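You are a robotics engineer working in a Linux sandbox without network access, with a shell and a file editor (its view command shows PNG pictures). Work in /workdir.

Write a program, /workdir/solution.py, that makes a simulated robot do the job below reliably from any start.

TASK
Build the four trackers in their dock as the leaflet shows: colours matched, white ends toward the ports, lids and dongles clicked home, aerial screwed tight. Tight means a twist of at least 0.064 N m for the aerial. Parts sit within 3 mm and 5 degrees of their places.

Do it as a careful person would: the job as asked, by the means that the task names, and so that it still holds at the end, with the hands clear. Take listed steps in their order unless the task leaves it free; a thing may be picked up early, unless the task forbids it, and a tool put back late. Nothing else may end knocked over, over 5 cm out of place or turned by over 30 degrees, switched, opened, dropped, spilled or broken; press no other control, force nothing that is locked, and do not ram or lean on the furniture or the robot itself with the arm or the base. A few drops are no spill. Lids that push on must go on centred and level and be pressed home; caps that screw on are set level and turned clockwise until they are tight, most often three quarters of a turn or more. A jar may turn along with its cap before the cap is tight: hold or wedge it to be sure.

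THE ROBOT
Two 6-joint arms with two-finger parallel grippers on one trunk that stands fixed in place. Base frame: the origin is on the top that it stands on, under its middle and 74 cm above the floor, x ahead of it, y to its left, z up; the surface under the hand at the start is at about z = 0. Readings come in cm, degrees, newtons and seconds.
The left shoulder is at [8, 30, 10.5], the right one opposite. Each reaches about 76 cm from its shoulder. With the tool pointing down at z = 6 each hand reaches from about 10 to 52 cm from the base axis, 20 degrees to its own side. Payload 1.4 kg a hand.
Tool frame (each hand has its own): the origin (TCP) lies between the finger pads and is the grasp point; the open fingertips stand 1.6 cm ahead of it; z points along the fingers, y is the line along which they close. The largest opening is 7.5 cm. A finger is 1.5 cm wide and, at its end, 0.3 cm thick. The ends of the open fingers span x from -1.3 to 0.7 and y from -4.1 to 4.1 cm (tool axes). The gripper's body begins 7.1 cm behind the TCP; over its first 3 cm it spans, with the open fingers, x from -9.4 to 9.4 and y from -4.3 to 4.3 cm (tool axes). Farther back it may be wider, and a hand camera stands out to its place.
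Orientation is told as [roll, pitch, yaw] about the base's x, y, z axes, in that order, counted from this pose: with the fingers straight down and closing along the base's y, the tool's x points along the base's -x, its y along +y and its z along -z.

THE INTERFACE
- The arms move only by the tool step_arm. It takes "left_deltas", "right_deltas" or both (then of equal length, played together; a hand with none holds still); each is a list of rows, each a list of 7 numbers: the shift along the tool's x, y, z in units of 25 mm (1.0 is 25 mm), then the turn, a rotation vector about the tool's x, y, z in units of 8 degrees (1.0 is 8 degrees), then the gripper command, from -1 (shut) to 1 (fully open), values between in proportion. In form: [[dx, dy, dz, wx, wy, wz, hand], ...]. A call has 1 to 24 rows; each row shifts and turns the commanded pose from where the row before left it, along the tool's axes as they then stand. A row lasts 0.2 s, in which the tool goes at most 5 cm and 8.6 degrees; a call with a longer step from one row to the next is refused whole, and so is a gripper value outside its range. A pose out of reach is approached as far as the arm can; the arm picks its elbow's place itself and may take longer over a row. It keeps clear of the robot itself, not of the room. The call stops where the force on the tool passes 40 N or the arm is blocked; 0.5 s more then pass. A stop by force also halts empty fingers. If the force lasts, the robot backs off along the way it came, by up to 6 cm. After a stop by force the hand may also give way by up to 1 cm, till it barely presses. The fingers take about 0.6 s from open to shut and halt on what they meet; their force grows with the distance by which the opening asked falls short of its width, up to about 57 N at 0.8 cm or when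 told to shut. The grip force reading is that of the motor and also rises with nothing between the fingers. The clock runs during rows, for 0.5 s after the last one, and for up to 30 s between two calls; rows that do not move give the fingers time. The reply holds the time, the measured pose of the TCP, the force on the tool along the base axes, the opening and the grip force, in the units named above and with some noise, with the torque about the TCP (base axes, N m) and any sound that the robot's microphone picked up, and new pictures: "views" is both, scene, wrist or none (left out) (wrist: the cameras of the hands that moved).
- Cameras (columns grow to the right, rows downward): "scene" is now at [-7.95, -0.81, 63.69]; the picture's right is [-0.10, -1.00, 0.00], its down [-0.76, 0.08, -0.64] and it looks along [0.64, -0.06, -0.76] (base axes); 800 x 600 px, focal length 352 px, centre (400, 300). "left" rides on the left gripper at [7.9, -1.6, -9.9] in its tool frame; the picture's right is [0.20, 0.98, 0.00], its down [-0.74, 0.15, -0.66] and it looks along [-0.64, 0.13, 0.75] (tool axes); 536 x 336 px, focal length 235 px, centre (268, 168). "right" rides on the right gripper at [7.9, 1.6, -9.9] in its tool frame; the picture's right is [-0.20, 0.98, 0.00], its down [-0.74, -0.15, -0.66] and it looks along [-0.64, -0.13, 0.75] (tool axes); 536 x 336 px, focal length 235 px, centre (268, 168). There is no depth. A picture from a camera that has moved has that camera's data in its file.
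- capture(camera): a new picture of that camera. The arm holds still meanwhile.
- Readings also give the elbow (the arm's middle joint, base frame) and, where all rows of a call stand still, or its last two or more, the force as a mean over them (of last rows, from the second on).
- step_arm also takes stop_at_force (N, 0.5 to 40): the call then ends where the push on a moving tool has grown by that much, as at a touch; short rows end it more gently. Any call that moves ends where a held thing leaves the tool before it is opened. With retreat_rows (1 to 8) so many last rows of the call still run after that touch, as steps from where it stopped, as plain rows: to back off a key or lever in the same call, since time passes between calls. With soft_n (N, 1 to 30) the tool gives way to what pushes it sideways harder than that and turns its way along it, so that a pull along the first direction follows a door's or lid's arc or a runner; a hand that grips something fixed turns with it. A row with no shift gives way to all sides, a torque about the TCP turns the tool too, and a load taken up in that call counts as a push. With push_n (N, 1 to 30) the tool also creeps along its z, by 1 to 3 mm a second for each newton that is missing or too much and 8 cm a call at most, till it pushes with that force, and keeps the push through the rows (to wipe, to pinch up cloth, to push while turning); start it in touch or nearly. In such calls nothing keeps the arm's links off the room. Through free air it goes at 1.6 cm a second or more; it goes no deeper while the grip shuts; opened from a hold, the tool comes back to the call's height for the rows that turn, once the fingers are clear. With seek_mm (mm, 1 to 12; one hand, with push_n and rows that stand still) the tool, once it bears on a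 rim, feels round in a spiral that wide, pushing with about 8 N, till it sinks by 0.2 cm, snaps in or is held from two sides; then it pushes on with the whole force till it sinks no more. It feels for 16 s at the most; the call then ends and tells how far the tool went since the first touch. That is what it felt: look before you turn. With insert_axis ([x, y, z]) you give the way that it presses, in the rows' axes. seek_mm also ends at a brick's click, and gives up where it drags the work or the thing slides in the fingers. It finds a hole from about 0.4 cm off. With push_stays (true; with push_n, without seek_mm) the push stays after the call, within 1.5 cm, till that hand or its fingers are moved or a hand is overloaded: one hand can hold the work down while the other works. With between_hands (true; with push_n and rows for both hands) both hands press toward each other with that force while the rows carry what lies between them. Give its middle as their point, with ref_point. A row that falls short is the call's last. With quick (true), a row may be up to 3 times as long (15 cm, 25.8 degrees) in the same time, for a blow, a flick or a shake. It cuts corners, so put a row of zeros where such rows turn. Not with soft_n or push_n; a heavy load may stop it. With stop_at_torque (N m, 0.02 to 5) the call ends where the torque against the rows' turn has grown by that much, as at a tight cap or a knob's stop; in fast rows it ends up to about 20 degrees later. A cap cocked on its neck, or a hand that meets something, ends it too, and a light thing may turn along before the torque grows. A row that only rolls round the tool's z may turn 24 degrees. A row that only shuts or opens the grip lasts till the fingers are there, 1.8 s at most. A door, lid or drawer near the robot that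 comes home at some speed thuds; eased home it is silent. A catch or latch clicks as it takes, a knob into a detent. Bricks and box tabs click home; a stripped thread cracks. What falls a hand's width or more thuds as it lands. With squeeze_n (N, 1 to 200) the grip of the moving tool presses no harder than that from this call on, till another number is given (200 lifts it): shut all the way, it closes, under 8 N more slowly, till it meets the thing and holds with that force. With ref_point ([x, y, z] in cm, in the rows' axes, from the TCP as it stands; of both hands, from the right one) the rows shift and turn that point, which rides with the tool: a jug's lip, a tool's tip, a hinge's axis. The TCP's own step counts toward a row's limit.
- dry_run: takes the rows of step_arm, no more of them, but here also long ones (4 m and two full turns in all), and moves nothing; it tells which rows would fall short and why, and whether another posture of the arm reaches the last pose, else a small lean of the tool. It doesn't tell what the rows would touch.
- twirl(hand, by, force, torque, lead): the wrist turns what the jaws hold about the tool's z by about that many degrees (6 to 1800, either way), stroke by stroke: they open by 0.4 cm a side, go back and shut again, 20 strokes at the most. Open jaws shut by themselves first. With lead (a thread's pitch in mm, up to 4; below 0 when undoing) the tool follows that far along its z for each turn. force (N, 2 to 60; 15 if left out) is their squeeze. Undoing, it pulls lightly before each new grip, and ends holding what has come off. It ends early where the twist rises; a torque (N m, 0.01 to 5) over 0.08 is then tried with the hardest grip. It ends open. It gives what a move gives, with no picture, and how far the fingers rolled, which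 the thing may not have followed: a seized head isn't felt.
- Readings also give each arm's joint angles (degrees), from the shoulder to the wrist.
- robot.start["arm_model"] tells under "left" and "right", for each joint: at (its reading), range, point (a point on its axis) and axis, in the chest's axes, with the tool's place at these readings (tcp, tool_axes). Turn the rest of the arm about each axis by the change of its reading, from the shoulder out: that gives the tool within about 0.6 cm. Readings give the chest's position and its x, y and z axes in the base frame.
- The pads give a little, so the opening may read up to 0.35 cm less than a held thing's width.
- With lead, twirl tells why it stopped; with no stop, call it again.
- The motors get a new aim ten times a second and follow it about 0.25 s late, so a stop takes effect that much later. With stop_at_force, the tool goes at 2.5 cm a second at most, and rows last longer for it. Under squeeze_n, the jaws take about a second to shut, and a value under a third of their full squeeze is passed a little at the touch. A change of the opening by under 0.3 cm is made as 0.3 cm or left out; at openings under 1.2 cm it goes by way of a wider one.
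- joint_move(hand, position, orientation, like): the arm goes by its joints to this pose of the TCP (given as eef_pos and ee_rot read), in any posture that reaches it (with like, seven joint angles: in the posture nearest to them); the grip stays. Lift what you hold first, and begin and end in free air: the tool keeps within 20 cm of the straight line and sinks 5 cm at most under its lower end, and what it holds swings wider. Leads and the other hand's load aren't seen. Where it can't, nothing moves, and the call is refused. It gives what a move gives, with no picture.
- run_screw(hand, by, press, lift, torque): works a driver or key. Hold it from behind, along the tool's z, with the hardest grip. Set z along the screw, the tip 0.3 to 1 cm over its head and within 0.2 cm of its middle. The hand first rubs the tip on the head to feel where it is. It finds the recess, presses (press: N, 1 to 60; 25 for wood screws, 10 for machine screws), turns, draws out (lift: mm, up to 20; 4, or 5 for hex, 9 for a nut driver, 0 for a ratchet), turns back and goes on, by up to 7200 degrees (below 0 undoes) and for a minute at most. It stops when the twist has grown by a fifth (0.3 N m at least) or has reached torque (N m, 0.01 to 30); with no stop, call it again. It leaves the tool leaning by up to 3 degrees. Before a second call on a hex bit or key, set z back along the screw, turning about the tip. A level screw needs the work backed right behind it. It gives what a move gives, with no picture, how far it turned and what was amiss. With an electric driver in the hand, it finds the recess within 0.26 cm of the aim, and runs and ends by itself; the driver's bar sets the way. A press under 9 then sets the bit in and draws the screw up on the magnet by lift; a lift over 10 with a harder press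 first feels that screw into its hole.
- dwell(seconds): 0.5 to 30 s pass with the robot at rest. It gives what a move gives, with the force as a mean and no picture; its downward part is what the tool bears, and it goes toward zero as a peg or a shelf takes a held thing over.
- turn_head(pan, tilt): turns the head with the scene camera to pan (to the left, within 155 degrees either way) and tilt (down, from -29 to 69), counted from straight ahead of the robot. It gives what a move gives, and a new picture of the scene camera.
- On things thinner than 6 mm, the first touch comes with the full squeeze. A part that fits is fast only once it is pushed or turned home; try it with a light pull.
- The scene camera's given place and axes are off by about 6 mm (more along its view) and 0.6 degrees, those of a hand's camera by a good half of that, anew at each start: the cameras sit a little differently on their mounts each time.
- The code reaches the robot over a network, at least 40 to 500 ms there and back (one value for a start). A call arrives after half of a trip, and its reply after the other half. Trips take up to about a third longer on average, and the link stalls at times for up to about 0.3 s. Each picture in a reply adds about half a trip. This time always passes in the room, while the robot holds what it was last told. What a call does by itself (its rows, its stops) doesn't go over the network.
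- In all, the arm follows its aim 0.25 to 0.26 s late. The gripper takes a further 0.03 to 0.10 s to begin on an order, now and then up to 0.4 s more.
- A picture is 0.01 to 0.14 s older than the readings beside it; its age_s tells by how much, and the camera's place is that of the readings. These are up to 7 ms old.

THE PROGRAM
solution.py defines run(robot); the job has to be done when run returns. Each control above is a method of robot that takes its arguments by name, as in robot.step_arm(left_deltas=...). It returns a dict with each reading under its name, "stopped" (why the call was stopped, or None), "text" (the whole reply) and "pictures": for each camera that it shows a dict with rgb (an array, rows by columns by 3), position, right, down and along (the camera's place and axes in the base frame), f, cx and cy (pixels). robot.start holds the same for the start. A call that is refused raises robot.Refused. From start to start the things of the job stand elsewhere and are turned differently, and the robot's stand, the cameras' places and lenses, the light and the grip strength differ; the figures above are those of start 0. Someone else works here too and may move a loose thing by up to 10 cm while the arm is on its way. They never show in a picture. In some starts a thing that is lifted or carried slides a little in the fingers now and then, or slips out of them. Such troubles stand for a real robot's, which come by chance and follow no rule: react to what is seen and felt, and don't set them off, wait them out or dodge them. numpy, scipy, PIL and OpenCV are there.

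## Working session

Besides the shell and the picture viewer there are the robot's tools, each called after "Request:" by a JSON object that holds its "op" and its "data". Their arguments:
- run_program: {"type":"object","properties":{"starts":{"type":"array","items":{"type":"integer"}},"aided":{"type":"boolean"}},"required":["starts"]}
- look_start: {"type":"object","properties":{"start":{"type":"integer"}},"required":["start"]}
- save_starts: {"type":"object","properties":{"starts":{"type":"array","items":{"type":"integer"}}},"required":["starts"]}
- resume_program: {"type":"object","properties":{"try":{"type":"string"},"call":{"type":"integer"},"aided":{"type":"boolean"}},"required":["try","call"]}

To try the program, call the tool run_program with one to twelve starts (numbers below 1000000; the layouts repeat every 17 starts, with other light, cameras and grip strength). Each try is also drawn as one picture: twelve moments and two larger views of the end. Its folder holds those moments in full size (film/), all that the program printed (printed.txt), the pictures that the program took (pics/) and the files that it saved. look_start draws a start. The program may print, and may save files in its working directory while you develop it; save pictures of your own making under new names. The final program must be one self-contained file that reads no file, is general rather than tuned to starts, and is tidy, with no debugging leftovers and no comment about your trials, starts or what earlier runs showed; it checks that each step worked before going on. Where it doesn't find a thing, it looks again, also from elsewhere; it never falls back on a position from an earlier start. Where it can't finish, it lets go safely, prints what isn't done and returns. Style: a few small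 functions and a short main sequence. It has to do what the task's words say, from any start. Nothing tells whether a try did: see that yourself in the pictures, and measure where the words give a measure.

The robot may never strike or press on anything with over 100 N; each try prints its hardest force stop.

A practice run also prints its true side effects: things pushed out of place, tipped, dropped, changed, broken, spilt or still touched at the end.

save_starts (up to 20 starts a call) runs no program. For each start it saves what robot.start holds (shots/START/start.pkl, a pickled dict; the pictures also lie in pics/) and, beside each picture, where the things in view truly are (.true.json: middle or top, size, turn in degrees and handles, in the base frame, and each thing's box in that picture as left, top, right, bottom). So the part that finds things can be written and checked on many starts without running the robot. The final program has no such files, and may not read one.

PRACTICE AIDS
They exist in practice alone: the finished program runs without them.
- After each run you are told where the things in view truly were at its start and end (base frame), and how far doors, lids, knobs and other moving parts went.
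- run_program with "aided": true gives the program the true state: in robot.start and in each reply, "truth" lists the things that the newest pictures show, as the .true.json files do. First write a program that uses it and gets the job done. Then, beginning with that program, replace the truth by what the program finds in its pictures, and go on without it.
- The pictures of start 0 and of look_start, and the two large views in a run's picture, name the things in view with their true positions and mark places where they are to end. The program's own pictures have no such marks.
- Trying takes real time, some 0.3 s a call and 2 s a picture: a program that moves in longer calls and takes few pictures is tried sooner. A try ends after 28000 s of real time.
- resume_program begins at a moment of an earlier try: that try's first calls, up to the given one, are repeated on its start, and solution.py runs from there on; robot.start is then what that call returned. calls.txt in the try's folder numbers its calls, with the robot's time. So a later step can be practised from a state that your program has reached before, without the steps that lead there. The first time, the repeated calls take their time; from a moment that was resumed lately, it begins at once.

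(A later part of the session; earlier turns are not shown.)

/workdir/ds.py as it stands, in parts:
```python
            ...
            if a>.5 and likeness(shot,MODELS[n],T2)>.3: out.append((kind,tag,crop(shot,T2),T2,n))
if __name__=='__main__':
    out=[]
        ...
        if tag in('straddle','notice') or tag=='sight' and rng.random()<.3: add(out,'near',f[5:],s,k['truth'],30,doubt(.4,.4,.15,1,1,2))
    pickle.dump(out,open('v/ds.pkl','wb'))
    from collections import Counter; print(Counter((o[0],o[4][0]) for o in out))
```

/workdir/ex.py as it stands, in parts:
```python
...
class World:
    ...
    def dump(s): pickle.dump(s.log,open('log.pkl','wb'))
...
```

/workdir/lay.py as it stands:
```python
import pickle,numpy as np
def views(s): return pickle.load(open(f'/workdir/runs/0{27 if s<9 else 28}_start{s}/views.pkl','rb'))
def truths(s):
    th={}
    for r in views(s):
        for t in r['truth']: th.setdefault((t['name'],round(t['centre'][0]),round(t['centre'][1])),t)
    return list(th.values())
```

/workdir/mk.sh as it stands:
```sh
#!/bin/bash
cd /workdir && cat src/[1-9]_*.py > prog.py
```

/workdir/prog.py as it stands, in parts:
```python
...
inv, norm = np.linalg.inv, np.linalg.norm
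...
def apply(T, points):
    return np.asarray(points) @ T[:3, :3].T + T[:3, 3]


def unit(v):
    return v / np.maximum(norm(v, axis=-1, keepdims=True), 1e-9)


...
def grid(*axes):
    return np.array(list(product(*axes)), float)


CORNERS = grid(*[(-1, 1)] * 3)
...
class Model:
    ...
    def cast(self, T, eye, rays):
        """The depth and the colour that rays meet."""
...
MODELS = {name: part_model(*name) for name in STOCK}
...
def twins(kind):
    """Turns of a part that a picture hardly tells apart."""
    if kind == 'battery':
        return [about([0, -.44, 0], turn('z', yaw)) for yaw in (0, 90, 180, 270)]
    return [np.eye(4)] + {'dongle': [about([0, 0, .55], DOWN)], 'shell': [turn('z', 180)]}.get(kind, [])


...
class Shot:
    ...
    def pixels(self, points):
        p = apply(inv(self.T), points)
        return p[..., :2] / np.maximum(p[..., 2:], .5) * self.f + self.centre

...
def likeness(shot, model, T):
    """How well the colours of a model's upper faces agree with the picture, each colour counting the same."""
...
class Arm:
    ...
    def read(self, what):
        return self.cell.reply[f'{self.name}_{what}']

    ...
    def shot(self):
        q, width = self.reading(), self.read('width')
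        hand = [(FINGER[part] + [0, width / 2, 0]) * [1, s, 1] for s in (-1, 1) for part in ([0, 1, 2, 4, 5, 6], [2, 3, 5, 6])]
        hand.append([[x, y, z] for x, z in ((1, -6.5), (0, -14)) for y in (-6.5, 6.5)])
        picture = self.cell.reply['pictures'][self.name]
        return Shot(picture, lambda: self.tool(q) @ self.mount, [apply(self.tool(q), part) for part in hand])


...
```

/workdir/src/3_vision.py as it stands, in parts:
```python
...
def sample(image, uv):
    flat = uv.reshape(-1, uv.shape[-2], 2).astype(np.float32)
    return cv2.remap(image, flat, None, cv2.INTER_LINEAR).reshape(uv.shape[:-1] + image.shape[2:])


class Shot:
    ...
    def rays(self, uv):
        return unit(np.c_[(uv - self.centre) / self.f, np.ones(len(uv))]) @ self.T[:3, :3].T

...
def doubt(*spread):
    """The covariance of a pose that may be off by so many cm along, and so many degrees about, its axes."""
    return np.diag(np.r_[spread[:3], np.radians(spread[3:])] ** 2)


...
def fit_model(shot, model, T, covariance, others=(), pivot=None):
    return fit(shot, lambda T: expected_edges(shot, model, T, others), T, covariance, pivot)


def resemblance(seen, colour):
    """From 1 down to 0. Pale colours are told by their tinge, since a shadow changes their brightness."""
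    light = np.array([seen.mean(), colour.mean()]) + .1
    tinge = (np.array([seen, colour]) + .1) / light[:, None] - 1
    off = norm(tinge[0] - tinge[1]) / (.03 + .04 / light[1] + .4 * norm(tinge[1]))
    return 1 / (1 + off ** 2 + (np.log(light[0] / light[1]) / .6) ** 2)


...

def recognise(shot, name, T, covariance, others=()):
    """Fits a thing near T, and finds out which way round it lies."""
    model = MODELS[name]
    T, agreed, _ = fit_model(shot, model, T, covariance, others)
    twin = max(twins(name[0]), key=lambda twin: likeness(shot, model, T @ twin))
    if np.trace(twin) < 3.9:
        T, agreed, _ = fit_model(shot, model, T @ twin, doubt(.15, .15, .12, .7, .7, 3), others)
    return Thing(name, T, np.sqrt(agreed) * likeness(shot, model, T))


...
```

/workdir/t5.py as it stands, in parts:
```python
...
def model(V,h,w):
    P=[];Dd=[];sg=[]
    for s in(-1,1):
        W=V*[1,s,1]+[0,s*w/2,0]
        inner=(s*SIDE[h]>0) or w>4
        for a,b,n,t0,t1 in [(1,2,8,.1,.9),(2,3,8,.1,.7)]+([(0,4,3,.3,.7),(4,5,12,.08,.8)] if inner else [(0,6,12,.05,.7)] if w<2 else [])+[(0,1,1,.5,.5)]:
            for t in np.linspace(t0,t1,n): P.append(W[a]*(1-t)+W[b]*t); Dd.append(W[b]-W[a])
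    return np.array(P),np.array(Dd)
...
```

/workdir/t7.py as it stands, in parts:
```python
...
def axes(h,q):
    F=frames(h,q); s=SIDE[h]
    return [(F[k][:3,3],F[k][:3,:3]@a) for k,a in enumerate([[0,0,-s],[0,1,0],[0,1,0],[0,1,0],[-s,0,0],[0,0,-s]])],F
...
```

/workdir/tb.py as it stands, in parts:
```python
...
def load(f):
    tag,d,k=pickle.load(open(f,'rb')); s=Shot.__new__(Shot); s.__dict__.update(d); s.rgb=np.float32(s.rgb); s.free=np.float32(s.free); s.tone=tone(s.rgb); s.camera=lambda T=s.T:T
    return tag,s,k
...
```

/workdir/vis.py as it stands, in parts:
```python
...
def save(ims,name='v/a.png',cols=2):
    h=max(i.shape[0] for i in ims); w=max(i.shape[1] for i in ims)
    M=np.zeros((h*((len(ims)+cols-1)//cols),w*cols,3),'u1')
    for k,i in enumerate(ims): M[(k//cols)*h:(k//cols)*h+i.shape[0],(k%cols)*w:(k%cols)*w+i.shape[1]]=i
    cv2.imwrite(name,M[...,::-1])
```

```bash
cd /workdir && export OMP_NUM_THREADS=1 && cat > tw1.py <<'E'
from prog import *
import pickle,sys
from vis import save
np.set_printoptions(precision=2,suppress=True,linewidth=200)
D=pickle.load(open('v/ds.pkl','rb'))
def tile(shot,T,n,txt):
    # view from above in thing's frame
    im=np.uint8(np.clip(shot.rgb*170*(.6+.4*shot.free[...,None]),0,255)); u,v=shot.pixels(T[:3,3]); d=norm(shot.T[:3,3]-T[:3,3]); r=3.6*shot.f/d
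    M=np.array([[60/r,0,60-u*60/r],[0,60/r,60-v*60/r]]); o=cv2.warpAffine(im,M,(120,120),flags=cv2.INTER_CUBIC)
    p=shot.pixels(apply(T,[0,0,-1.65] if n[0]=='dongle' else [0,1.55,.78])); p=M@np.r_[p,1]; cv2.circle(o,(int(p[0]),int(p[1])),1,(255,0,255),-1)
    cv2.putText(o,txt,(2,12),0,.38,(0,0,0),1); return o
if __name__=='__main__':
    for part in('dongle','battery','shell'):
        for kind in('head','start','near'):
            r=np.array([(lambda lk:(lk[0],lk[0]-max(lk[1:])))([likeness(s,MODELS[n],T@tw) for tw in twins(part)]) for k,t,s,T,n in D if k==kind and n[0]==part])
            print(part,kind,len(r),'lk',np.percentile(r[:,0],[0,10,50]),'margin',np.sort(r[:,1])[:10],np.median(r[:,1]).round(2))
    ims=[tile(s,T,n,'%d %s'%(i,k)) for i,(k,t,s,T,n) in enumerate(D) if n[0]=='dongle' and k!='head']
    save(ims,'v/a.png',10)
E
python3 tw1.py
```

```text
dongle head 130 lk [0.52 0.66 0.82] margin [-0.21 -0.17 -0.1  -0.09 -0.08 -0.08 -0.08 -0.06 -0.04 -0.02] 0.16
dongle start 31 lk [0.9  0.91 0.96] margin [0.02 0.04 0.09 0.11 0.12 0.13 0.13 0.13 0.15 0.15] 0.18
dongle near 27 lk [0.59 0.62 0.88] margin [-0.2  -0.19 -0.04 -0.    0.01  0.09  0.12  0.12  0.12  0.14] 0.16
battery head 184 lk [0.84 0.87 0.91] margin [-0.05  0.05  0.05  0.05  0.07  0.07  0.07  0.07  0.08  0.08] 0.11
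battery start 30 lk [0.82 0.89 0.94] margin [0.05 0.06 0.07 0.07 0.07 0.08 0.1  0.1  0.11 0.11] 0.12
battery near 26 lk [0.58 0.7  0.87] margin [-0.    0.02  0.03  0.03  0.05  0.05  0.07  0.07  0.07  0.08] 0.1
shell head 177 lk [0.42 0.69 0.81] margin [-0.02 -0.02  0.03  0.03  0.03  0.04  0.05  0.06  0.07  0.08] 0.2
shell start 28 lk [0.83 0.87 0.93] margin [0.21 0.24 0.26 0.27 0.29 0.29 0.29 0.31 0.31 0.31] 0.32
shell near 20 lk [0.62 0.65 0.88] margin [0.17 0.2  0.22 0.23 0.24 0.25 0.26 0.27 0.29 0.3 ] 0.3
```

View /workdir/v/a.png

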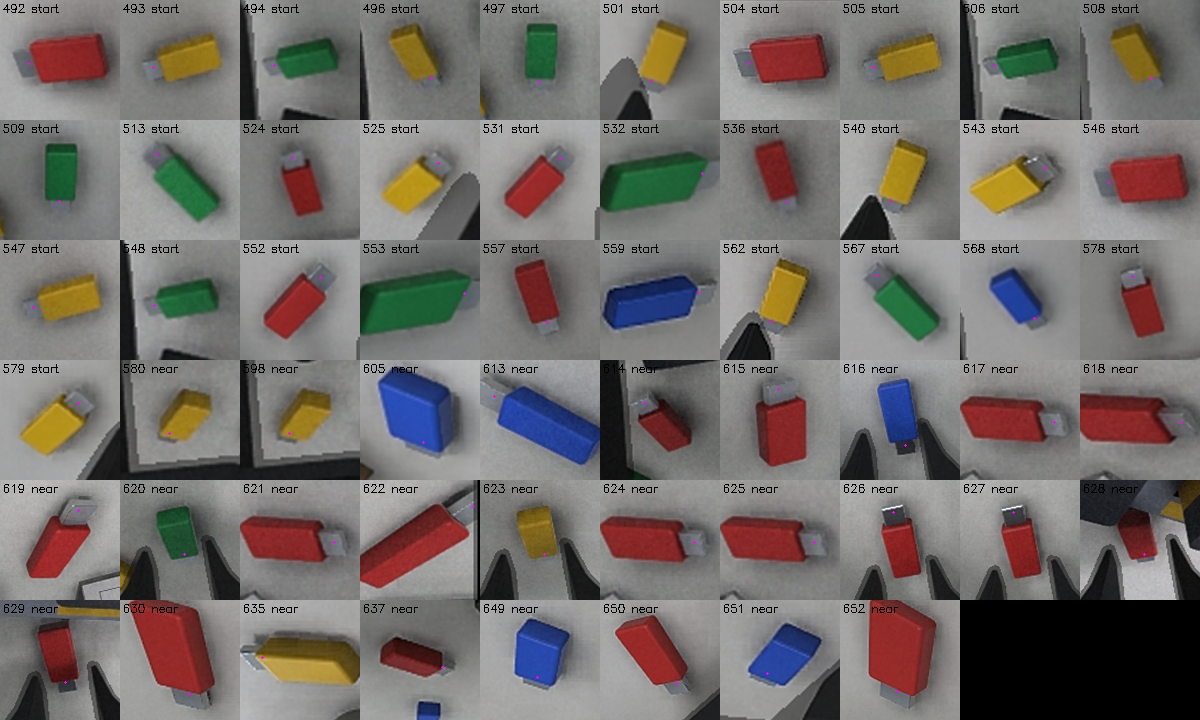

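```bash
cd /workdir && export OMP_NUM_THREADS=1 && cat > tw2.py <<'E'
from tw1 import *
def med(shot,model,T,P,onmodel=True):
    eye=shot.T[:3,3]; uv=shot.pixels(P)[None]
    d=model.cast(T,eye,unit(P-eye))[0]-norm(P-eye,axis=1)
    ok=(sample(shot.free,uv)[0]>.99)&(d>-.05)
    return (np.median(sample(shot.rgb,uv)[0][ok],0) if ok.any() else np.full(3,np.nan)),ok.mean()
def feats(shot,T,n):
    m=MODELS[n]; up=np.sign(T[2,1])
    P=apply(T,grid(np.linspace(-.4,.4,5),[.21*up],np.linspace(-2.05,-1.4,4)))
    a,sa=med(shot,m,T,P)
    out=[]
    for s in(-1,1):
        Q=apply(T,grid(s*np.linspace(1.0,1.4,3),[.21*up],np.linspace(-2.3,-1.6,4))); out.append(med(shot,m,T,Q)[0])
    b=np.nanmean(out,0)
    bl=lambda c:(c[2]-c[:2].mean())/(c.mean()+.05)
    return sa,np.log(a.mean()/b.mean()),bl(a)-bl(b)
import warnings; warnings.simplefilter('ignore')
for kind in('head','start','near'):
    R=np.array([[i,norm(s.T[:3,3]-T[:3,3]),*feats(s,T,n),*feats(s,T@twins('dongle')[1],n)] for i,(k,t,s,T,n) in enumerate(D) if k==kind and n[0]=='dongle'])
    print(kind); 
    for j,nm in enumerate(['i','d','shown','dL','dB','shown2','dL2','dB2']):
        if j: print('  ',nm,np.nanpercentile(R[:,j],[0,3,10,25,50,75,90,97,100]))
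    if kind=='near': print(R)
E
python3 tw2.py
```

```text
head
   d [ 64.78  66.16  67.94  81.35  86.82  92.03  99.44 105.57 107.91]
   shown [0.   0.74 0.75 0.81 1.   1.   1.   1.   1.  ]
   dL [-0.62 -0.49 -0.42 -0.36 -0.29 -0.23 -0.18 -0.14 -0.1 ]
   dB [-0.12 -0.09 -0.02  0.02  0.05  0.09  0.13  0.19  0.27]
   shown2 [0.05 0.75 0.75 1.   1.   1.   1.   1.   1.  ]
   dL2 [-1.12 -0.96 -0.51 -0.22 -0.05 -0.01  0.02  0.03  0.05]
   dB2 [-0.65 -0.52 -0.18 -0.03 -0.01  0.01  0.09  0.33  0.66]
start
   d [23.32 23.37 23.42 24.39 26.36 28.94 30.   30.55 32.89]
   shown [0.75 0.75 0.9  1.   1.   1.   1.   1.   1.  ]
   dL [-0.47 -0.46 -0.38 -0.3  -0.14 -0.02  0.05  0.07  0.2 ]
   dB [-0.02  0.02  0.04  0.06  0.07  0.08  0.09  0.1   0.13]
   shown2 [0.75 0.75 1.   1.   1.   1.   1.   1.   1.  ]
   dL2 [-0.64 -0.38 -0.28 -0.24 -0.16 -0.1  -0.06 -0.03 -0.01]
   dB2 [-0.16 -0.12 -0.06 -0.02 -0.01  0.    0.01  0.01  0.03]
near
   d [14.9  15.15 15.47 16.7  20.78 25.25 28.8  29.56 29.57]
   shown [0.3  0.46 0.5  0.5  1.   1.   1.   1.   1.  ]
   dL [-0.96 -0.9  -0.79 -0.36 -0.19  0.01  0.06  0.12  0.26]
   dB [-0.1  -0.09  0.03  0.05  0.06  0.08  0.12  0.24  0.25]
   shown2 [0.5  0.7  0.75 1.   1.   1.   1.   1.   1.  ]
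   dL2 [-0.85 -0.82 -0.75 -0.5  -0.07 -0.02  0.01  0.04  0.12]
   dB2 [-0.89 -0.81 -0.63 -0.02 -0.    0.01  0.46  0.9   0.92]
[[580.    29.55   0.5   -0.36  -0.09   1.    -0.51  -0.78]
 [598.    29.57   0.5   -0.38  -0.1    1.    -0.49  -0.79]
 [605.    29.36   0.5   -0.28   0.23   1.    -0.7    0.84]
 [613.    20.89   1.    -0.11   0.07   1.    -0.1    0.01]
 [614.    20.69   1.     0.26   0.07   0.75  -0.03  -0.01]
 [615.    19.42   1.    -0.13   0.07   1.    -0.07  -0.  ]
 [616.    15.78   1.    -0.96   0.08   1.    -0.09   0.01]
 [617.    24.67   1.     0.06   0.06   1.    -0.03   0.  ]
 [618.    28.43   1.    -0.05   0.04   0.5   -0.01  -0.02]
 [619.    14.9    1.    -0.19   0.06   0.75   0.     0.  ]
 [620.    16.69   0.5    0.03   0.05   1.    -0.85  -0.15]
 [621.    24.67   1.     0.06   0.08   1.    -0.04  -0.01]
 [622.    18.78   0.3    0.06   0.06   1.    -0.01  -0.  ]
 [623.    16.7    0.5   -0.01   0.05   1.    -0.48  -0.89]
 [624.    24.68   1.     0.05   0.05   1.    -0.04  -0.01]
 [625.    24.82   1.     0.08   0.05   1.    -0.03  -0.01]
 [626.    15.23   1.    -0.88   0.08   1.     0.01   0.  ]
 [627.    15.34   1.    -0.87   0.07   1.    -0.01  -0.02]
 [628.    16.06   0.5   -0.49   0.03   1.    -0.74  -0.37]
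 [629.    15.56   1.    -0.74   0.08   1.     0.12   0.2 ]
 [630.    20.78   1.    -0.31   0.06   1.    -0.08  -0.02]
 [635.    26.76   0.55  -0.21   0.06   1.    -0.51  -0.54]
 [637.    25.68   0.75  -0.17   0.02   1.     0.01   0.01]
 [649.    22.6    0.5   -0.36   0.18   1.    -0.76   0.92]
 [650.    17.51   1.    -0.08   0.07   1.    -0.05  -0.  ]
 [651.    26.23   0.5   -0.33   0.25   1.    -0.82   0.9 ]
 [652.    17.02   1.    -0.26   0.06   0.75  -0.21   0.01]]
```

```bash
cd /workdir && export OMP_NUM_THREADS=1 && cat > tw3.py <<'E'
from tw1 import *
def misfit(seen,colour,P):
    light = np.array([seen.mean(), colour.mean()]) + .1
    tinge = (np.array([seen, colour]) + .1) / light[:, None] - 1
    off = norm(tinge[0] - tinge[1]) / (P[0] + P[1] * norm(tinge[1]))
    d=np.log(light[0] / light[1])
    return np.log1p(off ** 2 + (d / (P[2] if d<0 else P[3])) ** 2)
def patches(shot,model,poses):
    eye=shot.T[:3,3]
    box=np.vstack([shot.pixels(apply(T,CORNERS*model.half)) for T in poses]); lo,hi=box.min(0)-5,box.max(0)+5
    step=max(.7,(hi-lo).max()/70); axes=[np.arange(a,b,step) for a,b in zip(lo,hi)]
    uv=grid(*axes); rays=shot.rays(uv)
    colours=np.array([model.cast(T,eye,rays)[1] for T in poses])
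    key=np.float32(np.arange(1,len(poses)+1)**1.5@colours.sum(2)*(sample(shot.free,uv[None])[0]>.99)).reshape(len(axes[0]),-1)
    inner=(cv2.morphologyEx(key,cv2.MORPH_GRADIENT,np.ones((3,3)))==0).ravel()&(key.ravel()>0); key=key.ravel()
    seen=sample(shot.rgb,uv[None])[0]
    bare=inner&(colours==1).all((0,2))&(seen.min(1)>.75*seen.max(1))
    table=np.median(seen[bare],0) if bare.any() else np.ones(3)
    out=[]
    for k in np.unique(key[inner]):
        here=inner&(key==k); c=colours[:,here.argmax()]
        if (c!=c[0]).any(): out.append((here.sum()*step**2,np.median(seen[here],0)/table,c))
    return out
def doubts(pt,P,n):
    return sum((a/(a+P[4])*np.array([misfit(s,c,P) for c in C]) for a,s,C in pt),np.zeros(n))
if __name__=='__main__':
    PT=[patches(s,MODELS[n],[T@tw for tw in twins(n[0])]) for k,t,s,T,n in D]
    pickle.dump(PT,open('v/pt.pkl','wb'))
    for P in([.04,.4,.6,.4,30],[.03,.4,1,.6,30],[.03,.3,1,.4,15]):
      print(P)
      for part in('dongle','battery','shell'):
        for kind in('head','start','near'):
            I=[i for i,d in enumerate(D) if d[0]==kind and d[4][0]==part]
            r=np.array([(lambda c:c[1:].min()-c[0])(doubts(PT[i],P,len(twins(part)))) for i in I])
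            print(' ',part,kind,len(r),'margin',np.sort(r)[:8],np.median(r).round(2),np.array(I)[np.argsort(r)[:4]])
E
python3 tw3.py
```

```text
[0.04, 0.4, 0.6, 0.4, 30]
  dongle head 130 margin [-0.05 -0.04 -0.04 -0.    0.    0.01  0.01  0.01] 0.37 [270 227 215 216]
  dongle start 31 margin [0.49 0.62 0.67 0.73 1.03 1.09 1.35 1.38] 1.51 [494 506 548 579]
  dongle near 27 margin [0.4  0.84 1.04 1.29 1.67 1.87 1.9  2.03] 2.55 [613 629 622 618]
  battery head 184 margin [0.21 0.25 0.29 0.3  0.34 0.36 0.37 0.39] 0.92 [330 328 331 214]
  battery start 30 margin [0.9  0.95 1.   1.07 1.19 1.29 1.32 1.33] 1.36 [530 495 551 507]
  battery near 26 margin [0.79 0.83 0.92 0.92 0.92 0.94 1.06 1.17] 1.35 [591 631 645 590]
  shell head 177 margin [-0.08 -0.06 -0.04 -0.04 -0.03 -0.02 -0.01 -0.01] 0.0 [445 170 230 341]
  shell start 28 margin [0. 0. 0. 0. 0. 0. 0. 0.] 0.03 [491 498 503 520]
  shell near 20 margin [0.   0.   0.08 1.68 2.91 3.34 4.53 4.59] 5.85 [639 638 582 584]
[0.03, 0.4, 1, 0.6, 30]
  dongle head 130 margin [-0.14 -0.09 -0.05 -0.05 -0.04 -0.03 -0.01 -0.01] 0.42 [227 270 258 215]
  dongle start 31 margin [0.79 0.81 1.02 1.08 1.17 1.17 1.47 1.74] 1.98 [579 543 494 506]
  dongle near 27 margin [0.42 0.87 1.14 1.16 1.79 2.1  2.11 2.34] 2.94 [629 613 622 618]
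  battery head 184 margin [0.29 0.32 0.4  0.42 0.46 0.47 0.48 0.5 ] 1.17 [330 328 331 214]
  battery start 30 margin [1.24 1.31 1.36 1.45 1.6  1.62 1.7  1.71] 1.84 [530 495 551 507]
  battery near 26 margin [1.13 1.25 1.29 1.32 1.45 1.46 1.56 1.65] 1.79 [591 631 633 645]
  shell head 177 margin [-0.08 -0.07 -0.05 -0.04 -0.03 -0.02 -0.02 -0.02] 0.0 [445 170 230 341]
  shell start 28 margin [-0.  0.  0.  0.  0.  0.  0.  0.] 0.02 [528 491 503 498]
  shell near 20 margin [0.   0.   0.06 1.54 2.64 3.7  4.31 4.78] 5.69 [639 638 582 584]
[0.03, 0.3, 1, 0.4, 15]
  dongle head 130 margin [-0.19 -0.13 -0.1  -0.07 -0.05 -0.02  0.    0.03] 0.76 [227 270 215 258]
  dongle start 31 margin [1.21 1.24 1.33 1.44 1.45 1.47 2.11 2.21] 2.44 [494 579 506 548]
  dongle near 27 margin [0.79 0.82 1.43 1.88 2.57 2.77 2.78 3.08] 3.66 [629 613 622 618]
  battery head 184 margin [0.47 0.53 0.66 0.69 0.72 0.75 0.77 0.81] 1.56 [330 328 331 214]
  battery start 30 margin [1.29 1.35 1.54 1.58 1.59 1.65 1.71 1.74] 2.01 [530 495 551 544]
  battery near 26 margin [1.2  1.28 1.42 1.48 1.56 1.59 1.64 1.65] 1.97 [591 631 633 645]
  shell head 177 margin [-0.16 -0.14 -0.11 -0.1  -0.06 -0.04 -0.04 -0.03] 0.0 [445 170 230 341]
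  shell start 28 margin [-0.01  0.    0.    0.    0.    0.    0.    0.  ] 0.06 [528 491 503 498]
  shell near 20 margin [0.   0.   0.11 2.99 4.58 4.86 6.7  7.02] 8.58 [639 638 582 584]
```

```bash
cd /workdir && export OMP_NUM_THREADS=1 && sed -i 's/    inner=(cv2.morph.*/    key=key.ravel(); inner=key>0/; s/max(.7,(hi-lo).max()\/70)/max(.7,(hi-lo).max()\/60)/' tw3.py && sed -i 's/for P in(.*/for P in([.03,.3,1,.4,15],[.03,.3,1,.4,40]):/' tw3.py && time python3 tw3.py
```

```text
[0.03, 0.3, 1, 0.4, 15]
  dongle head 130 margin [-0.8  -0.77 -0.65 -0.51 -0.32 -0.28 -0.25 -0.24] 1.56 [216 270 227 258]
  dongle start 31 margin [1.07 1.21 1.25 1.26 1.58 1.74 1.82 1.94] 3.04 [579 568 506 552]
  dongle near 27 margin [0.12 0.42 1.85 2.43 2.6  2.99 3.01 3.18] 3.97 [622 629 618 613]
  battery head 184 margin [0.37 0.84 0.9  0.92 0.93 0.97 1.   1.05] 2.22 [330 320 317  95]
  battery start 30 margin [0.79 1.02 1.25 1.27 1.39 1.48 1.51 1.77] 2.74 [507 521 551 530]
  battery near 26 margin [0.78 1.28 1.33 1.4  1.56 2.16 2.21 2.27] 2.63 [633 612 647 645]
  shell head 177 margin [1.89 2.38 2.46 2.94 2.96 2.97 3.38 3.53] 8.0 [238 385 246 336]
  shell start 28 margin [ 7.3   8.89 12.75 13.38 13.82 14.13 14.54 14.65] 15.54 [523 577 549 534]
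  shell near 20 margin [11.74 12.73 14.12 15.2  15.31 15.67 15.78 16.34] 17.85 [639 638 634 584]
[0.03, 0.3, 1, 0.4, 40]
  dongle head 130 margin [-0.42 -0.39 -0.38 -0.26 -0.16 -0.15 -0.13 -0.08] 0.94 [270 227 216 258]
  dongle start 31 margin [0.84 0.97 1.12 1.2  1.26 1.38 1.44 1.66] 2.29 [579 506 568 548]
  dongle near 27 margin [0.28 0.38 1.45 1.94 2.34 2.46 2.66 2.69] 3.24 [629 622 618 613]
  battery head 184 margin [0.33 0.61 0.65 0.68 0.73 0.75 0.75 0.8 ] 1.64 [330 328 331 317]
  battery start 30 margin [0.85 1.2  1.3  1.36 1.38 1.39 1.55 1.7 ] 2.45 [507 530 551 521]
  battery near 26 margin [0.76 1.2  1.32 1.35 1.52 1.93 2.01 2.05] 2.55 [633 612 647 591]
  shell head 177 margin [0.84 1.14 1.28 1.36 1.41 1.43 1.6  1.71] 4.45 [238 246 385 336]
  shell start 28 margin [ 4.79  5.54  8.36  9.32  9.52  9.84 10.37 10.59] 11.27 [523 577 549 534]
  shell near 20 margin [ 7.62  8.27 11.61 12.76 13.14 13.21 13.46 14.39] 14.97 [639 638 634 584]
real	0m9.033s
user	0m8.340s
sys	0m0.546s
```

```bash
cd /workdir && export OMP_NUM_THREADS=1 && python3 - <<'E'
import re
p='src/3_vision.py'; s=open(p).read()
s=s.replace('''def resemblance(seen, colour):
    """From 1 down to 0. Pale colours are told by their tinge, since a shadow changes their brightness."""
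    light = np.array([seen.mean(), colour.mean()]) + .1
    tinge = (np.array([seen, colour]) + .1) / light[:, None] - 1
    off = norm(tinge[0] - tinge[1]) / (.03 + .04 / light[1] + .4 * norm(tinge[1]))
''','''def resemblance(seen, colour, strictness=1):
    """From 1 down to 0. Pale colours are told by their tinge, since a shadow changes their brightness."""
    light = np.array([seen.mean(), colour.mean()]) + .1
    tinge = (np.array([seen, colour]) + .1) / light[:, None] - 1
    off = strictness * norm(tinge[0] - tinge[1]) / (.03 + .04 / light[1] + .4 * norm(tinge[1]))
''')
s=s.replace('''def recognise(shot''','''def merits(shot, model, poses):
    """How well each of several poses explains the patches of a picture in which they differ."""
    corners = np.vstack([shot.pixels(apply(T, CORNERS * model.half)) for T in poses])
    uv = grid(*np.linspace(corners.min(0) - 5, corners.max(0) + 5, 60).T)
    uv, area = uv[sample(shot.free, uv[None])[0] > .99], np.prod(uv[61] - uv[0])
    seen, merit = sample(shot.rgb, uv[None])[0] if len(uv) else np.zeros((0, 3)), np.zeros(len(poses))
    colours = np.stack([model.cast(T, shot.T[:3, 3], shot.rays(uv))[1] for T in poses], 1)
    bare = (colours == 1).all((1, 2)) & (seen.min(1) > .75 * seen.max(1))
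    table = np.median(seen[bare], 0) if bare.any() else 1
    for patch in np.unique(colours, axis=0):
        here = seen[(colours == patch).all((1, 2))]
        marks = [resemblance(np.median(here, 0) / table, colour, 2.2) for colour in patch]
        merit += np.log(marks) * len(here) / (len(here) + 40 / area)
    return merit


def recognise(shot''')
s=s.replace('''    twin = max(twins(name[0]), key=lambda twin: likeness(shot, model, T @ twin))
    if np.trace(twin) < 3.9:
        T, agreed, _ = fit_model(shot, model, T @ twin, doubt(.15, .15, .12, .7, .7, 3), others)
''','''    poses = [T @ twin for twin in twins(name[0])]
    merit = merits(shot, model, poses) if agreed and len(poses) > 1 else [0]
    if max(merit) > merit[0] + .15:
        T, agreed, _ = fit_model(shot, model, poses[np.argmax(merit)], doubt(.15, .15, .12, .7, .7, 3), others)
''')
open(p,'w').write(s)
E
./mk.sh; cat > tw4.py <<'E'
from tw1 import *
import time
for part in('dongle','battery','shell'):
    for kind in('head','start','near'):
        I=[i for i,d in enumerate(D) if d[0]==kind and d[4][0]==part]; t=time.time()
        r=np.array([(lambda c:c[0]-c[1:].max())(merits(D[i][2],MODELS[D[i][4]],[D[i][3]@tw for tw in twins(part)])) for i in I])
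        print(' ',part,kind,len(r),'margin',np.sort(r)[:8],np.median(r).round(2),np.array(I)[np.argsort(r)[:4]],'%.3f'%((time.time()-t)/len(I)))
E
python3 tw4.py
```

```text
  dongle head 130 margin [-0.21 -0.2  -0.11 -0.03 -0.01  0.03  0.11  0.13] 0.87 [216 270 258 419] 0.014
  dongle start 31 margin [0.74 1.03 1.15 1.23 1.32 1.37 1.67 1.71] 2.78 [568 506 548 494] 0.014
  dongle near 27 margin [0.3  0.71 1.64 1.75 1.87 2.63 2.76 2.84] 3.46 [629 622 613 628] 0.014
  battery head 184 margin [0.3  0.59 0.63 0.68 0.76 0.87 0.93 0.94] 1.71 [331 330 328 237] 0.034
  battery start 30 margin [1.19 1.29 1.56 1.68 2.07 2.1  2.14 2.25] 2.78 [530 495 507 551] 0.031
  battery near 26 margin [1.2  1.24 1.29 1.32 1.8  1.9  1.99 2.25] 2.7 [645 591 647 612] 0.032
  shell head 177 margin [0.84 1.05 1.21 1.29 1.3  1.46 1.46 1.52] 4.49 [238 246 336  77] 0.022
  shell start 28 margin [ 5.22  5.9   8.36  9.29  9.8  10.72 10.74 10.8 ] 11.73 [523 577 549 534] 0.019
  shell near 20 margin [ 7.87  8.43 12.51 13.08 13.21 13.65 13.73 15.64] 15.91 [638 639 634 584] 0.021
```

```bash
cd /workdir; awk '/=== install \(.dongle/{f=1} f' runs/031_start1/o.txt | grep -v 'dock resid' | cut -c1-170 | head -120
```

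```text
 319   880 === install ('dongle', 'blue') 10.5 real 520s
 319   880  plan 0.4s right ('dongle', 'blue') [ 35.7 -28.4   0.4] q0.74 yaw 270 tilt -78 0 cost 5.3  [10.5  4.4]
 321   888    straddle q0.59 mm [0.8, -0.1, -0.4] deg [0.0, 0.2, -0.0] im87
 322   890   straddle moved mm [0.8, -0.1, -0.4] deg [0.0, 0.2, -0.0] true-est [10.7, -6.2, 2.5] yaw -125/55 tilt 90 landed mm [-0.4, -2.3, -0.7] deg [-0.3, -0.2, -0.1]
 324   893  took w 1.70 of 1.77 43.0
 324   893  tilt in hand -78
 334   910  sight 1.0 mm [-0.1, -12.4, 15.7] deg [-89.0, 0.0, -0.1]  im88
 334   910  tilt in hand 11
 334   910  tilt in hand 11
 342   927  sight 1.0 mm [-0.0, 0.6, 0.0] deg [1.2, 0.1, -0.0]  im89
 342   927  tilt in hand 10
 342   927  tilt in hand 10
 349   941  sight 0.74 mm [-0.1, 3.8, 0.3] deg [15.5, 0.2, 0.0]  im90
 349   941  tilt in hand -6
 349   941  tilt in hand -6
 350   945  sight 0.75 mm [-0.0, -0.0, 0.0] deg [0.0, 0.1, -0.0] true-est in dock [-0.3, -2.5, 12.7] im91
 351   948  sight 0.59 mm [0.0, -0.6, -1.6] deg [-3.5, -0.1, -0.1] true-est in dock [-0.5, -1.8, 14.8] im92
 352   950  sight 0.77 mm [-0.0, -0.1, -0.8] deg [-2.8, 0.0, -0.1] true-est in dock [0.0, -2.4, 15.4] im93
 353   956  feel_in True mm [1.1, -1.0, 0.1] deg [0.2, -0.8, -0.2]
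 358   965  click False 4 mm [1.1, 4.5, -2.4] deg [0.9, -0.9, -0.3]
 360   967  sight 1.0 mm [0.0, -0.0, -0.0] deg [-0.0, -0.0, -0.0] true-est in dock [-0.5, -3.4, 14.9] im94
 361   970  sight 0.5 mm [0.0, 0.1, -0.1] deg [0.1, 0.0, -0.0] true-est in dock [-0.2, -3.3, 14.6] im95
 362   972  sight 0.62 mm [0.0, -0.1, -0.0] deg [0.0, -0.0, -0.0] true-est in dock [-1.0, -2.6, 15.2] im96
 363   978  feel_in True mm [-1.6, -0.9, -1.2] deg [0.1, -0.1, 0.1]
 368   987  click False 4 mm [-2.2, 1.7, -3.5] deg [0.4, 0.0, -0.0]
 370   989  sight 0.38 mm [-0.0, -0.0, 0.0] deg [-0.0, 0.0, -0.0] true-est in dock [-0.3, -3.1, 14.4] im97
 371   992  sight 0.6 mm [0.0, -0.2, -0.4] deg [0.4, -0.0, -0.0] true-est in dock [-1.0, -2.5, 14.8] im98
 372   995  sight 0.79 mm [-0.0, 0.2, -0.5] deg [-3.9, -0.0, -0.1] true-est in dock [-0.9, -2.5, 14.9] im99
 373  1000  feel_in True mm [-1.7, -1.4, 0.1] deg [-0.2, 0.1, 0.2]
 378  1009  click False 4 mm [-1.2, 0.9, -3.0] deg [0.3, 0.1, 0.3]
 380  1011  sight 1.0 mm [-0.0, 0.3, -0.1] deg [0.2, 0.0, 0.0] true-est in dock [-0.1, -3.6, 15.8] im100
 381  1014  sight 0.64 mm [-0.0, -0.2, 0.1] deg [-0.1, 0.0, 0.0] true-est in dock [-0.3, -3.9, 15.8] im101
 382  1016  sight 0.43 mm [-0.0, -0.0, 0.0] deg [-0.0, 0.0, -0.0] true-est in dock [-0.1, -4.1, 15.6] im102
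 383  1022  feel_in False mm [-1.6, -3.1, -2.1] deg [-0.3, -0.2, 0.3]
 385  1025  sight 1.0 mm [-0.0, -0.0, 0.0] deg [-0.0, 0.0, -0.0] true-est in dock [-0.5, -4.0, 15.5] im103
 385  1025 !! install it does not go in
 385  1025 PRINT Trying again: it does not go in.
 385  1025 recover
 386  1027  set down [27.   3.   2.2]
 397  1054 survey 5 dock mm [0.1, -0.2, 0.0] deg [0.0, 0.0, 0.1] bdon:0.84 rdon:0.88 rac:0.87 gdon:0.80 ydon:0.69
 397  1054 === install ('dongle', 'blue') 10.5 real 629s
 397  1054  plan 0.4s right ('dongle', 'blue') [31.9  2.9  0.5] q0.84 yaw 90 tilt 66 -8 cost 5.2  [10.5  4.4]
 399  1068    straddle q0.84 mm [1.6, -0.2, -1.2] deg [-0.1, 0.1, 0.0] im104
 400  1071   straddle moved mm [1.6, -0.2, -1.2] deg [-0.1, 0.1, 0.0] true-est [-2.1, -0.6, 1.9] yaw -90/-90 tilt 90 landed mm [-0.5, -2.9, 0.1] deg [-0.2, 0.1, -0.0]
 402  1073  took w 1.70 of 1.77 42.7
 402  1073  tilt in hand 66
 412  1091  sight 0.94 mm [0.1, -14.3, 9.4] deg [-64.2, -0.2, 0.0] true-est in dock [-0.4, 3.7, 5.7] im105
 412  1091  tilt in hand 2
 412  1091  tilt in hand 2
 419  1105  sight 1.0 mm [0.2, -2.1, 2.1] deg [-2.8, -0.2, 0.1] true-est in dock [-0.5, 2.9, 3.9] im106
 419  1105  tilt in hand -1
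 419  1105  tilt in hand -1
 420  1109  sight 0.95 mm [0.1, -0.1, 0.1] deg [0.1, -0.1, 0.0] true-est in dock [-0.6, 2.2, 4.4] im107
 421  1112  sight 1.0 mm [0.0, -0.1, 0.0] deg [-0.2, 0.0, -0.0] true-est in dock [0.3, 2.8, 4.7] im108
 422  1115  sight 1.0 mm [0.0, 0.0, 0.0] deg [-0.1, -0.0, 0.0] true-est in dock [-0.1, 2.9, 4.4] im109
 423  1121  feel_in True mm [-0.1, 1.4, 2.9] deg [-0.0, 0.2, 0.2]
 425  1124   > step_arm None ['heard: snap'] {'right': [0.3, -0.2, 13.0]}
 426  1126  click True 2 mm [-0.2, 0.3, -3.4] deg [-0.1, 0.2, 0.2]
 429  1130   inspect q0.94 mm [-0.5, -0.5, -0.7] deg [1.8, -0.2, -0.0] im110
 429  1130  INSPECT ('dongle', 'blue') ok TRUE off [-0.2, 0.9, -0.0] yaw 0 tilt 1
 429  1130 === install ('dongle', 'green') 3.5 real 676s
 429  1130  plan 0.5s right ('dongle', 'green') [ 47.3 -29.6   0.5] q0.80 yaw 90 tilt 66 0 cost 4.6  [3.5 4.4]
 431  1138    straddle q0.76 mm [0.1, 0.0, -0.0] deg [0.0, 0.4, 0.0] im111
 432  1140   straddle moved mm [0.1, 0.0, -0.0] deg [0.0, 0.4, 0.0] true-est [-0.6, 1.0, 1.4] yaw -100/-101 tilt 90 landed mm [1.8, -1.1, -1.3] deg [-0.4, -0.2, -0.2]
 434  1143  took w 1.68 of 1.77 45.1
 434  1143  tilt in hand 66
 441  1158  sight 1.0 mm [0.2, -16.3, 10.8] deg [-56.2, -0.3, 0.2] true-est in dock [-0.8, 1.4, 3.5] im112
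 441  1158  tilt in hand 10
 441  1158  tilt in hand 10
 448  1172  sight 0.83 mm [0.1, -3.0, 0.8] deg [-8.8, -0.1, 0.1] true-est in dock [-0.7, 1.6, 3.8] im113
 448  1172  tilt in hand 1
 448  1172  tilt in hand 1
 449  1177  sight 0.93 mm [0.1, -0.1, 0.4] deg [-0.5, -0.1, -0.0] true-est in dock [-0.1, 1.9, 3.1] im114
 450  1180  sight 1.0 mm [0.0, -0.1, 0.1] deg [-0.5, -0.0, 0.0] true-est in dock [0.2, 1.7, 3.2] im115
 451  1183  sight 0.94 mm [-0.0, 0.0, 0.1] deg [-0.4, -0.0, -0.0] true-est in dock [-0.6, 1.5, 2.8] im116
 452  1189  feel_in True mm [-0.0, 0.9, 4.2] deg [-0.1, 0.2, -0.0]
 454  1192   > step_arm None ['heard: snap'] {'right': [0.4, 0.0, 14.5]}
 455  1194  click True 2 mm [-1.1, 0.1, -2.6] deg [-0.2, 0.0, 0.2]
 458  1197   inspect q0.91 mm [-0.9, -0.5, -0.7] deg [1.4, -0.5, 0.1] im117
 458  1197  INSPECT ('dongle', 'green') ok TRUE off [-0.2, 0.7, -0.0] yaw 0 tilt 1
 458  1197 === install ('dongle', 'yellow') -3.5 real 726s
 458  1197  plan 0.4s right ('dongle', 'yellow') [ 49.8 -34.7   0.6] q0.91 yaw 90 tilt 66 0 cost 5.0  [-3.5  4.4]
 460  1206    straddle q0.70 mm [0.1, -0.4, -0.2] deg [-0.1, -0.5, -0.0] im118
 462  1209   straddle moved mm [0.1, -0.4, -0.2] deg [-0.1, -0.5, -0.0] true-est [-2.2, -0.2, 1.5] yaw -80/-81 tilt 90 landed mm [1.4, -1.0, 0.1] deg [0.2, 0.0, -0.2]
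 464  1211  took w 1.70 of 1.77 43.4
 464  1211  tilt in hand 66
 471  1226  sight 0.8 mm [0.1, -11.9, 5.9] deg [-48.8, -0.2, 0.0] true-est in dock [-0.9, 1.9, 5.4] im119
 471  1226  tilt in hand 17
 471  1226  tilt in hand 17
 478  1240  sight 0.95 mm [0.2, -3.1, 2.7] deg [-6.0, -0.1, 0.1] true-est in dock [-0.8, 1.4, 4.0] im120
 478  1240  tilt in hand 11
 478  1240  tilt in hand 11
 485  1254  sight 0.9 mm [-0.0, -4.1, 1.1] deg [-11.9, 0.2, 0.0] true-est in dock [-0.5, 1.7, 4.3] im121
 485  1254  tilt in hand -1
 485  1254  tilt in hand -1
 486  1257  sight 0.96 mm [0.1, -0.1, 0.4] deg [-0.5, -0.1, 0.1] true-est in dock [0.2, 2.5, 4.2] im122
 487  1260  sight 1.0 mm [0.1, -0.2, 0.2] deg [-0.4, -0.1, 0.0] true-est in dock [-0.1, 1.4, 3.6] im123
 488  1263  sight 1.0 mm [0.1, 0.0, 0.0] deg [-0.1, -0.1, 0.0] true-est in dock [0.1, 1.5, 4.1] im124
 489  1269  feel_in True mm [0.0, 1.1, 3.6] deg [-0.2, 0.3, 0.3]
 491  1272   > step_arm None ['heard: snap'] {'right': [1.6, 1.7, 15.2]}
 492  1273  click True 2 mm [-0.8, 1.3, -3.2] deg [-0.5, 0.4, 0.6]
 495  1277   inspect q0.83 mm [0.9, -0.3, -0.4] deg [1.3, 1.3, -0.5] im125
 495  1277  INSPECT ('dongle', 'yellow') ok TRUE off [-1.3, 0.4, -0.0] yaw 0 tilt 3
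 495  1277 === install ('dongle', 'red') -10.5 real 788s
 495  1277  plan 0.3s right ('dongle', 'red') [ 45.8 -22.5   0.5] q0.84 yaw 270 tilt -90 0 cost 7.4  [-10.5   4.4]
 497  1285    straddle q0.62 mm [-0.1, -0.8, 12.1] deg [-0.0, 179.6, 0.2] im126
 497  1285   !! straddle it is not under the hand
 497  1285  !! take it is not under the hand
 497  1285 !! install it is not under the hand
 497  1285 PRINT Trying again: it is not under the hand.
 497  1285 recover
 506  1305 survey 2 dock mm [0.1, -0.2, 0.0] deg [0.0, 0.0, 0.1] rac:0.84 rdon:0.68
 506  1305 === install ('dongle', 'red') -10.5 real 807s
 506  1305  plan 0.3s right ('dongle', 'red') [ 45.6 -22.6   0.4] q0.68 yaw 270 tilt -90 -8 cost 7.7  [-10.5   4.4]
 508  1318    straddle q0.68 mm [-2.0, -0.7, 12.8] deg [0.1, 179.9, 0.1] im127
 508  1318   !! straddle it is not under the hand
 508  1318  !! take it is not under the hand
 508  1318 !! install it is not under the hand
 508  1318 PRINT Trying again: it is not under the hand.
 508  1318 recover
```

```bash
cd /workdir && export OMP_NUM_THREADS=1 && cat > td1.py <<'E'
from tb import *
from vis import save
F=[f for f in sorted(glob.glob('runs/03*/sh/*.pkl'))]
ims=[]
for f in F:
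    tag,s,k=load(f)
    if tag=='sight' and k['name'][0]=='dongle':
        T=k['tool']@k['held']; t=[t for t in k['truth'] if t['name']==k['name'][1]+' dongle']
        if len(ims)==0: print(t, [t for t in k['truth'] if 'dongle' in t['name']][:2])
        u,v=s.pixels(apply(k['tool'],[0,0,2.5])).astype(int)
        im=np.uint8(np.clip(s.rgb*170,0,255))[v-50:v+40,u-45:u+45]; im=cv2.resize(im,None,fx=1.7,fy=1.7,interpolation=cv2.INTER_CUBIC)
        cv2.putText(im,f[7:9]+f[14]+' '+f[-7:-4],(2,12),0,.45,(255,0,255),1); ims.append(im)
print(len(ims)); save(ims[::2][:48],'v/a.png',8)
E
python3 td1.py
```

```text
[] [{'name': 'red dongle', 'centre': [45.7, -22.6, 0.6], 'size': [1.8, 1.2, 4.4], 'yaw': 63.0, 'tilt': 90, 'foot_top_z': [0.0, 1.2]}, {'name': 'yellow dongle', 'centre': [49.7, -34.8, 0.6], 'size': [1.8, 1.2, 4.4], 'yaw': -80.0, 'tilt': 90, 'foot_top_z': [0.0, 1.2]}]
45
```

View /workdir/v/a.png

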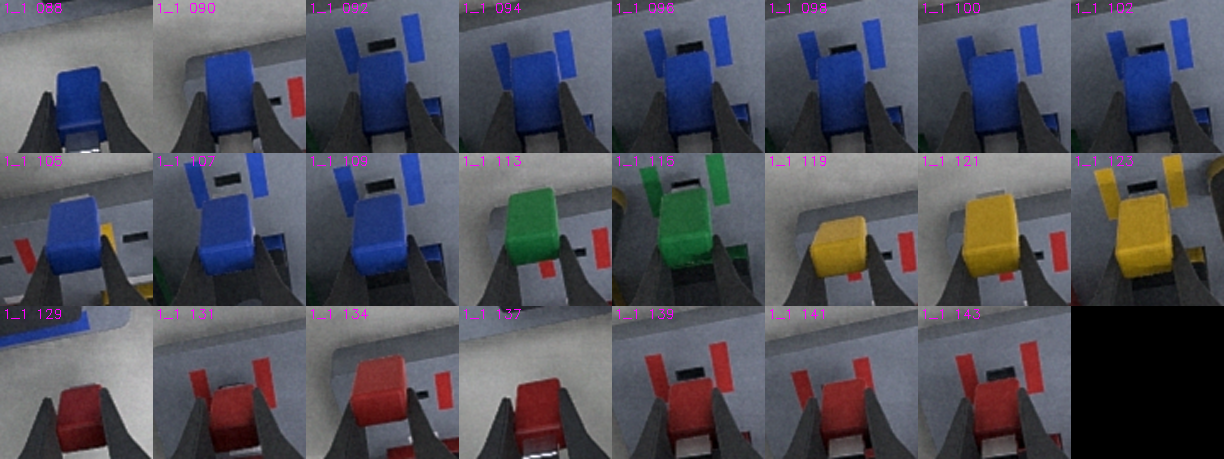

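```bash
cd /workdir && awk '/=== install \(.dongle/{f=1} f' runs/031_start2/o.txt | grep -v 'dock resid' | cut -c1-170 | head -30; awk '/=== install \(.dongle/{f=1} f' runs/031_start1/o.txt | grep -v 'dock resid' | cut -c1-170 | sed -n '121,150p'
```

```text
 380  1171 === install ('dongle', 'green') 3.5 real 683s
 380  1171  plan 0.3s left ('dongle', 'green') [13.5 -3.5  0.5] q0.69 yaw 270 tilt -66 -8 cost 5.7  [3.5 4.4]
 381  1177  plan 0.4s left ('dongle', 'green') [14.3 -3.3  0.6] q0.61 yaw 90 tilt 78 -8 cost 6.2  [3.5 4.4]
 382  1180  plan 0.3s left ('dongle', 'green') [13.3 -3.5  0.5] q0.78 yaw 270 tilt -66 -8 cost 5.7  [3.5 4.4]
 383  1183  plan 0.3s left ('dongle', 'green') [14.3 -3.3  0.6] q0.63 yaw 90 tilt 78 -8 cost 6.2  [3.5 4.4]
 384  1186  plan 0.5s left ('dongle', 'green') [13.3 -3.6  0.5] q0.81 yaw 270 tilt -66 -8 cost 5.7  [3.5 4.4]
 385  1190  plan 0.3s left ('dongle', 'green') [14.4 -3.3  0.5] q0.63 yaw 90 tilt 78 -8 cost 6.2  [3.5 4.4]
 386  1193 !! install it is never where it was seen
 386  1193 PRINT Trying again: it is never where it was seen.
 386  1193 recover
 395  1216 survey 5 dock mm [2.8, 4.0, 0.0] deg [0.0, 0.0, -0.1] gdon:0.78 ydon:0.73 rdon:0.87 bdon:0.79 rac:0.72
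 395  1216 === install ('dongle', 'green') 3.5 real 720s
 395  1216  plan 0.3s left ('dongle', 'green') [13.5 -3.5  0.5] q0.78 yaw 270 tilt -66 -8 cost 6.6  [3.5 4.4]
 396  1232  plan 0.3s left ('dongle', 'green') [14.2 -3.3  0.5] q0.58 yaw 90 tilt 78 -8 cost 6.7  [3.5 4.4]
 397  1235  plan 0.3s left ('dongle', 'green') [13.4 -3.6  0.4] q0.83 yaw 270 tilt -66 -16 cost 6.9  [3.5 4.4]
 398  1238  plan 0.3s left ('dongle', 'green') [14.3 -3.3  0.5] q0.60 yaw 90 tilt 78 -8 cost 6.7  [3.5 4.4]
 399  1241  plan 0.3s left ('dongle', 'green') [13.3 -3.6  0.4] q0.76 yaw 270 tilt -66 -24 cost 7.3  [3.5 4.4]
 400  1244  plan 0.3s left ('dongle', 'green') [14.3 -3.3  0.5] q0.62 yaw 90 tilt 78 -8 cost 6.4  [3.5 4.4]
 401  1247 !! install it is never where it was seen
 401  1247 PRINT Trying again: it is never where it was seen.
 401  1247 recover
 410  1270 survey 5 dock mm [2.8, 3.8, 0.0] deg [0.0, 0.0, -0.1] gdon:0.77 ydon:0.69 rdon:0.87 bdon:0.73 rac:0.71
 410  1270 === install ('dongle', 'green') 3.5 real 757s
 410  1270  plan 0.3s left ('dongle', 'green') [13.5 -3.5  0.4] q0.77 yaw 270 tilt -66 -8 cost 8.0  [3.5 4.4]
 411  1286  plan 0.3s left ('dongle', 'green') [14.1 -3.3  0.4] q0.58 yaw 90 tilt 78 -8 cost 6.7  [3.5 4.4]
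 412  1290  plan 0.4s left ('dongle', 'green') [13.4 -3.6  0.4] q0.81 yaw 270 tilt -66 -16 cost 8.0  [3.5 4.4]
 413  1293  plan 0.4s left ('dongle', 'green') [14.3 -3.3  0.5] q0.62 yaw 90 tilt 78 -8 cost 6.5  [3.5 4.4]
 414  1296  plan 0.3s left ('dongle', 'green') [13.3 -3.6  0.4] q0.78 yaw 270 tilt -66 -16 cost 6.5  [3.5 4.4]
 415  1299  plan 0.4s left ('dongle', 'green') [14.3 -3.3  0.5] q0.62 yaw 90 tilt 78 -16 cost 6.5  [3.5 4.4]
 416  1302 !! install it is never where it was seen
 517  1338 survey 2 dock mm [0.2, -0.3, 0.0] deg [0.0, 0.0, 0.1] rac:0.86 rdon:0.68
 517  1338 === install ('dongle', 'red') -10.5 real 828s
 517  1338  plan 0.5s right ('dongle', 'red') [ 45.7 -22.6   0.4] q0.68 yaw 270 tilt -90 8 cost 9.5  [-10.5   4.4]
 519  1351    straddle q0.69 mm [-1.9, -0.2, 1.8] deg [0.0, -0.0, -0.0] im128
 521  1354   straddle moved mm [-1.9, -0.2, 1.8] deg [0.0, -0.0, -0.0] true-est [0.4, 0.6, 2.3] yaw 63/63 tilt 90 landed mm [2.1, -1.1, 0.6] deg [0.0, 0.1, 0.2]
 523  1357  took w 1.70 of 1.77 42.5
 523  1357  tilt in hand -90
 535  1377  sight 0.86 mm [0.0, -8.3, 19.2] deg [-103.3, 0.0, 0.1] true-est in dock [-0.1, -2.1, -3.6] im129
 535  1377  tilt in hand 13
 535  1377  tilt in hand 13
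 536  1381  sight 0.54 mm [0.0, 0.0, -0.0] deg [0.0, -0.0, 0.0] true-est in dock [-0.9, -1.9, -3.8] im130
 537  1384  sight 1.0 mm [0.0, -0.1, 0.0] deg [0.0, -0.0, 0.0] true-est in dock [-0.9, -2.2, -3.7] im131
 538  1386  !! sight it is not to be seen in the fingers [np.float64(0.29), 0.0] im132
 538  1386 !! install it is not to be seen in the fingers
 538  1386 PRINT Trying again: it is not to be seen in the fingers.
 538  1386 recover
 539  1388  set down [27.   3.   2.2]
 550  1417 survey 2 dock mm [0.3, -0.1, 0.0] deg [0.0, 0.0, 0.1] rdon:0.83 rac:0.85
 550  1417 === install ('dongle', 'red') -10.5 real 882s
 550  1417  plan 0.4s right ('dongle', 'red') [27.9  1.1  0.5] q0.83 yaw 90 tilt 66 -8 cost 7.6  [-10.5   4.4]
 552  1432    straddle q0.56 mm [1.0, -0.2, 0.8] deg [0.0, -0.3, 0.0] im133
 553  1434   straddle moved mm [1.0, -0.2, 0.8] deg [0.0, -0.3, 0.0] true-est [0.9, -3.4, 2.1] yaw 30/29 tilt 90 landed mm [-0.1, 0.6, -0.0] deg [-0.0, 0.3, 0.1]
 555  1437  took w 1.70 of 1.77 41.6
 555  1437  tilt in hand 66
 562  1451  sight 0.73 mm [-0.1, -10.3, 2.2] deg [-7.8, -0.1, 0.0] true-est in dock [-1.1, 10.3, 4.5] im134
 562  1451  tilt in hand 58
 562  1451  tilt in hand 58
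 574  1470  !! sight it is not to be seen in the fingers [np.float64(0.0), np.float64(0.25), np.float64(0.0), np.float64(0.29), np.float64(0.0), np.float64(0.0), np.float
 574  1470 !! install it is not to be seen in the fingers
 574  1470 PRINT Trying again: it is not to be seen in the fingers.
```

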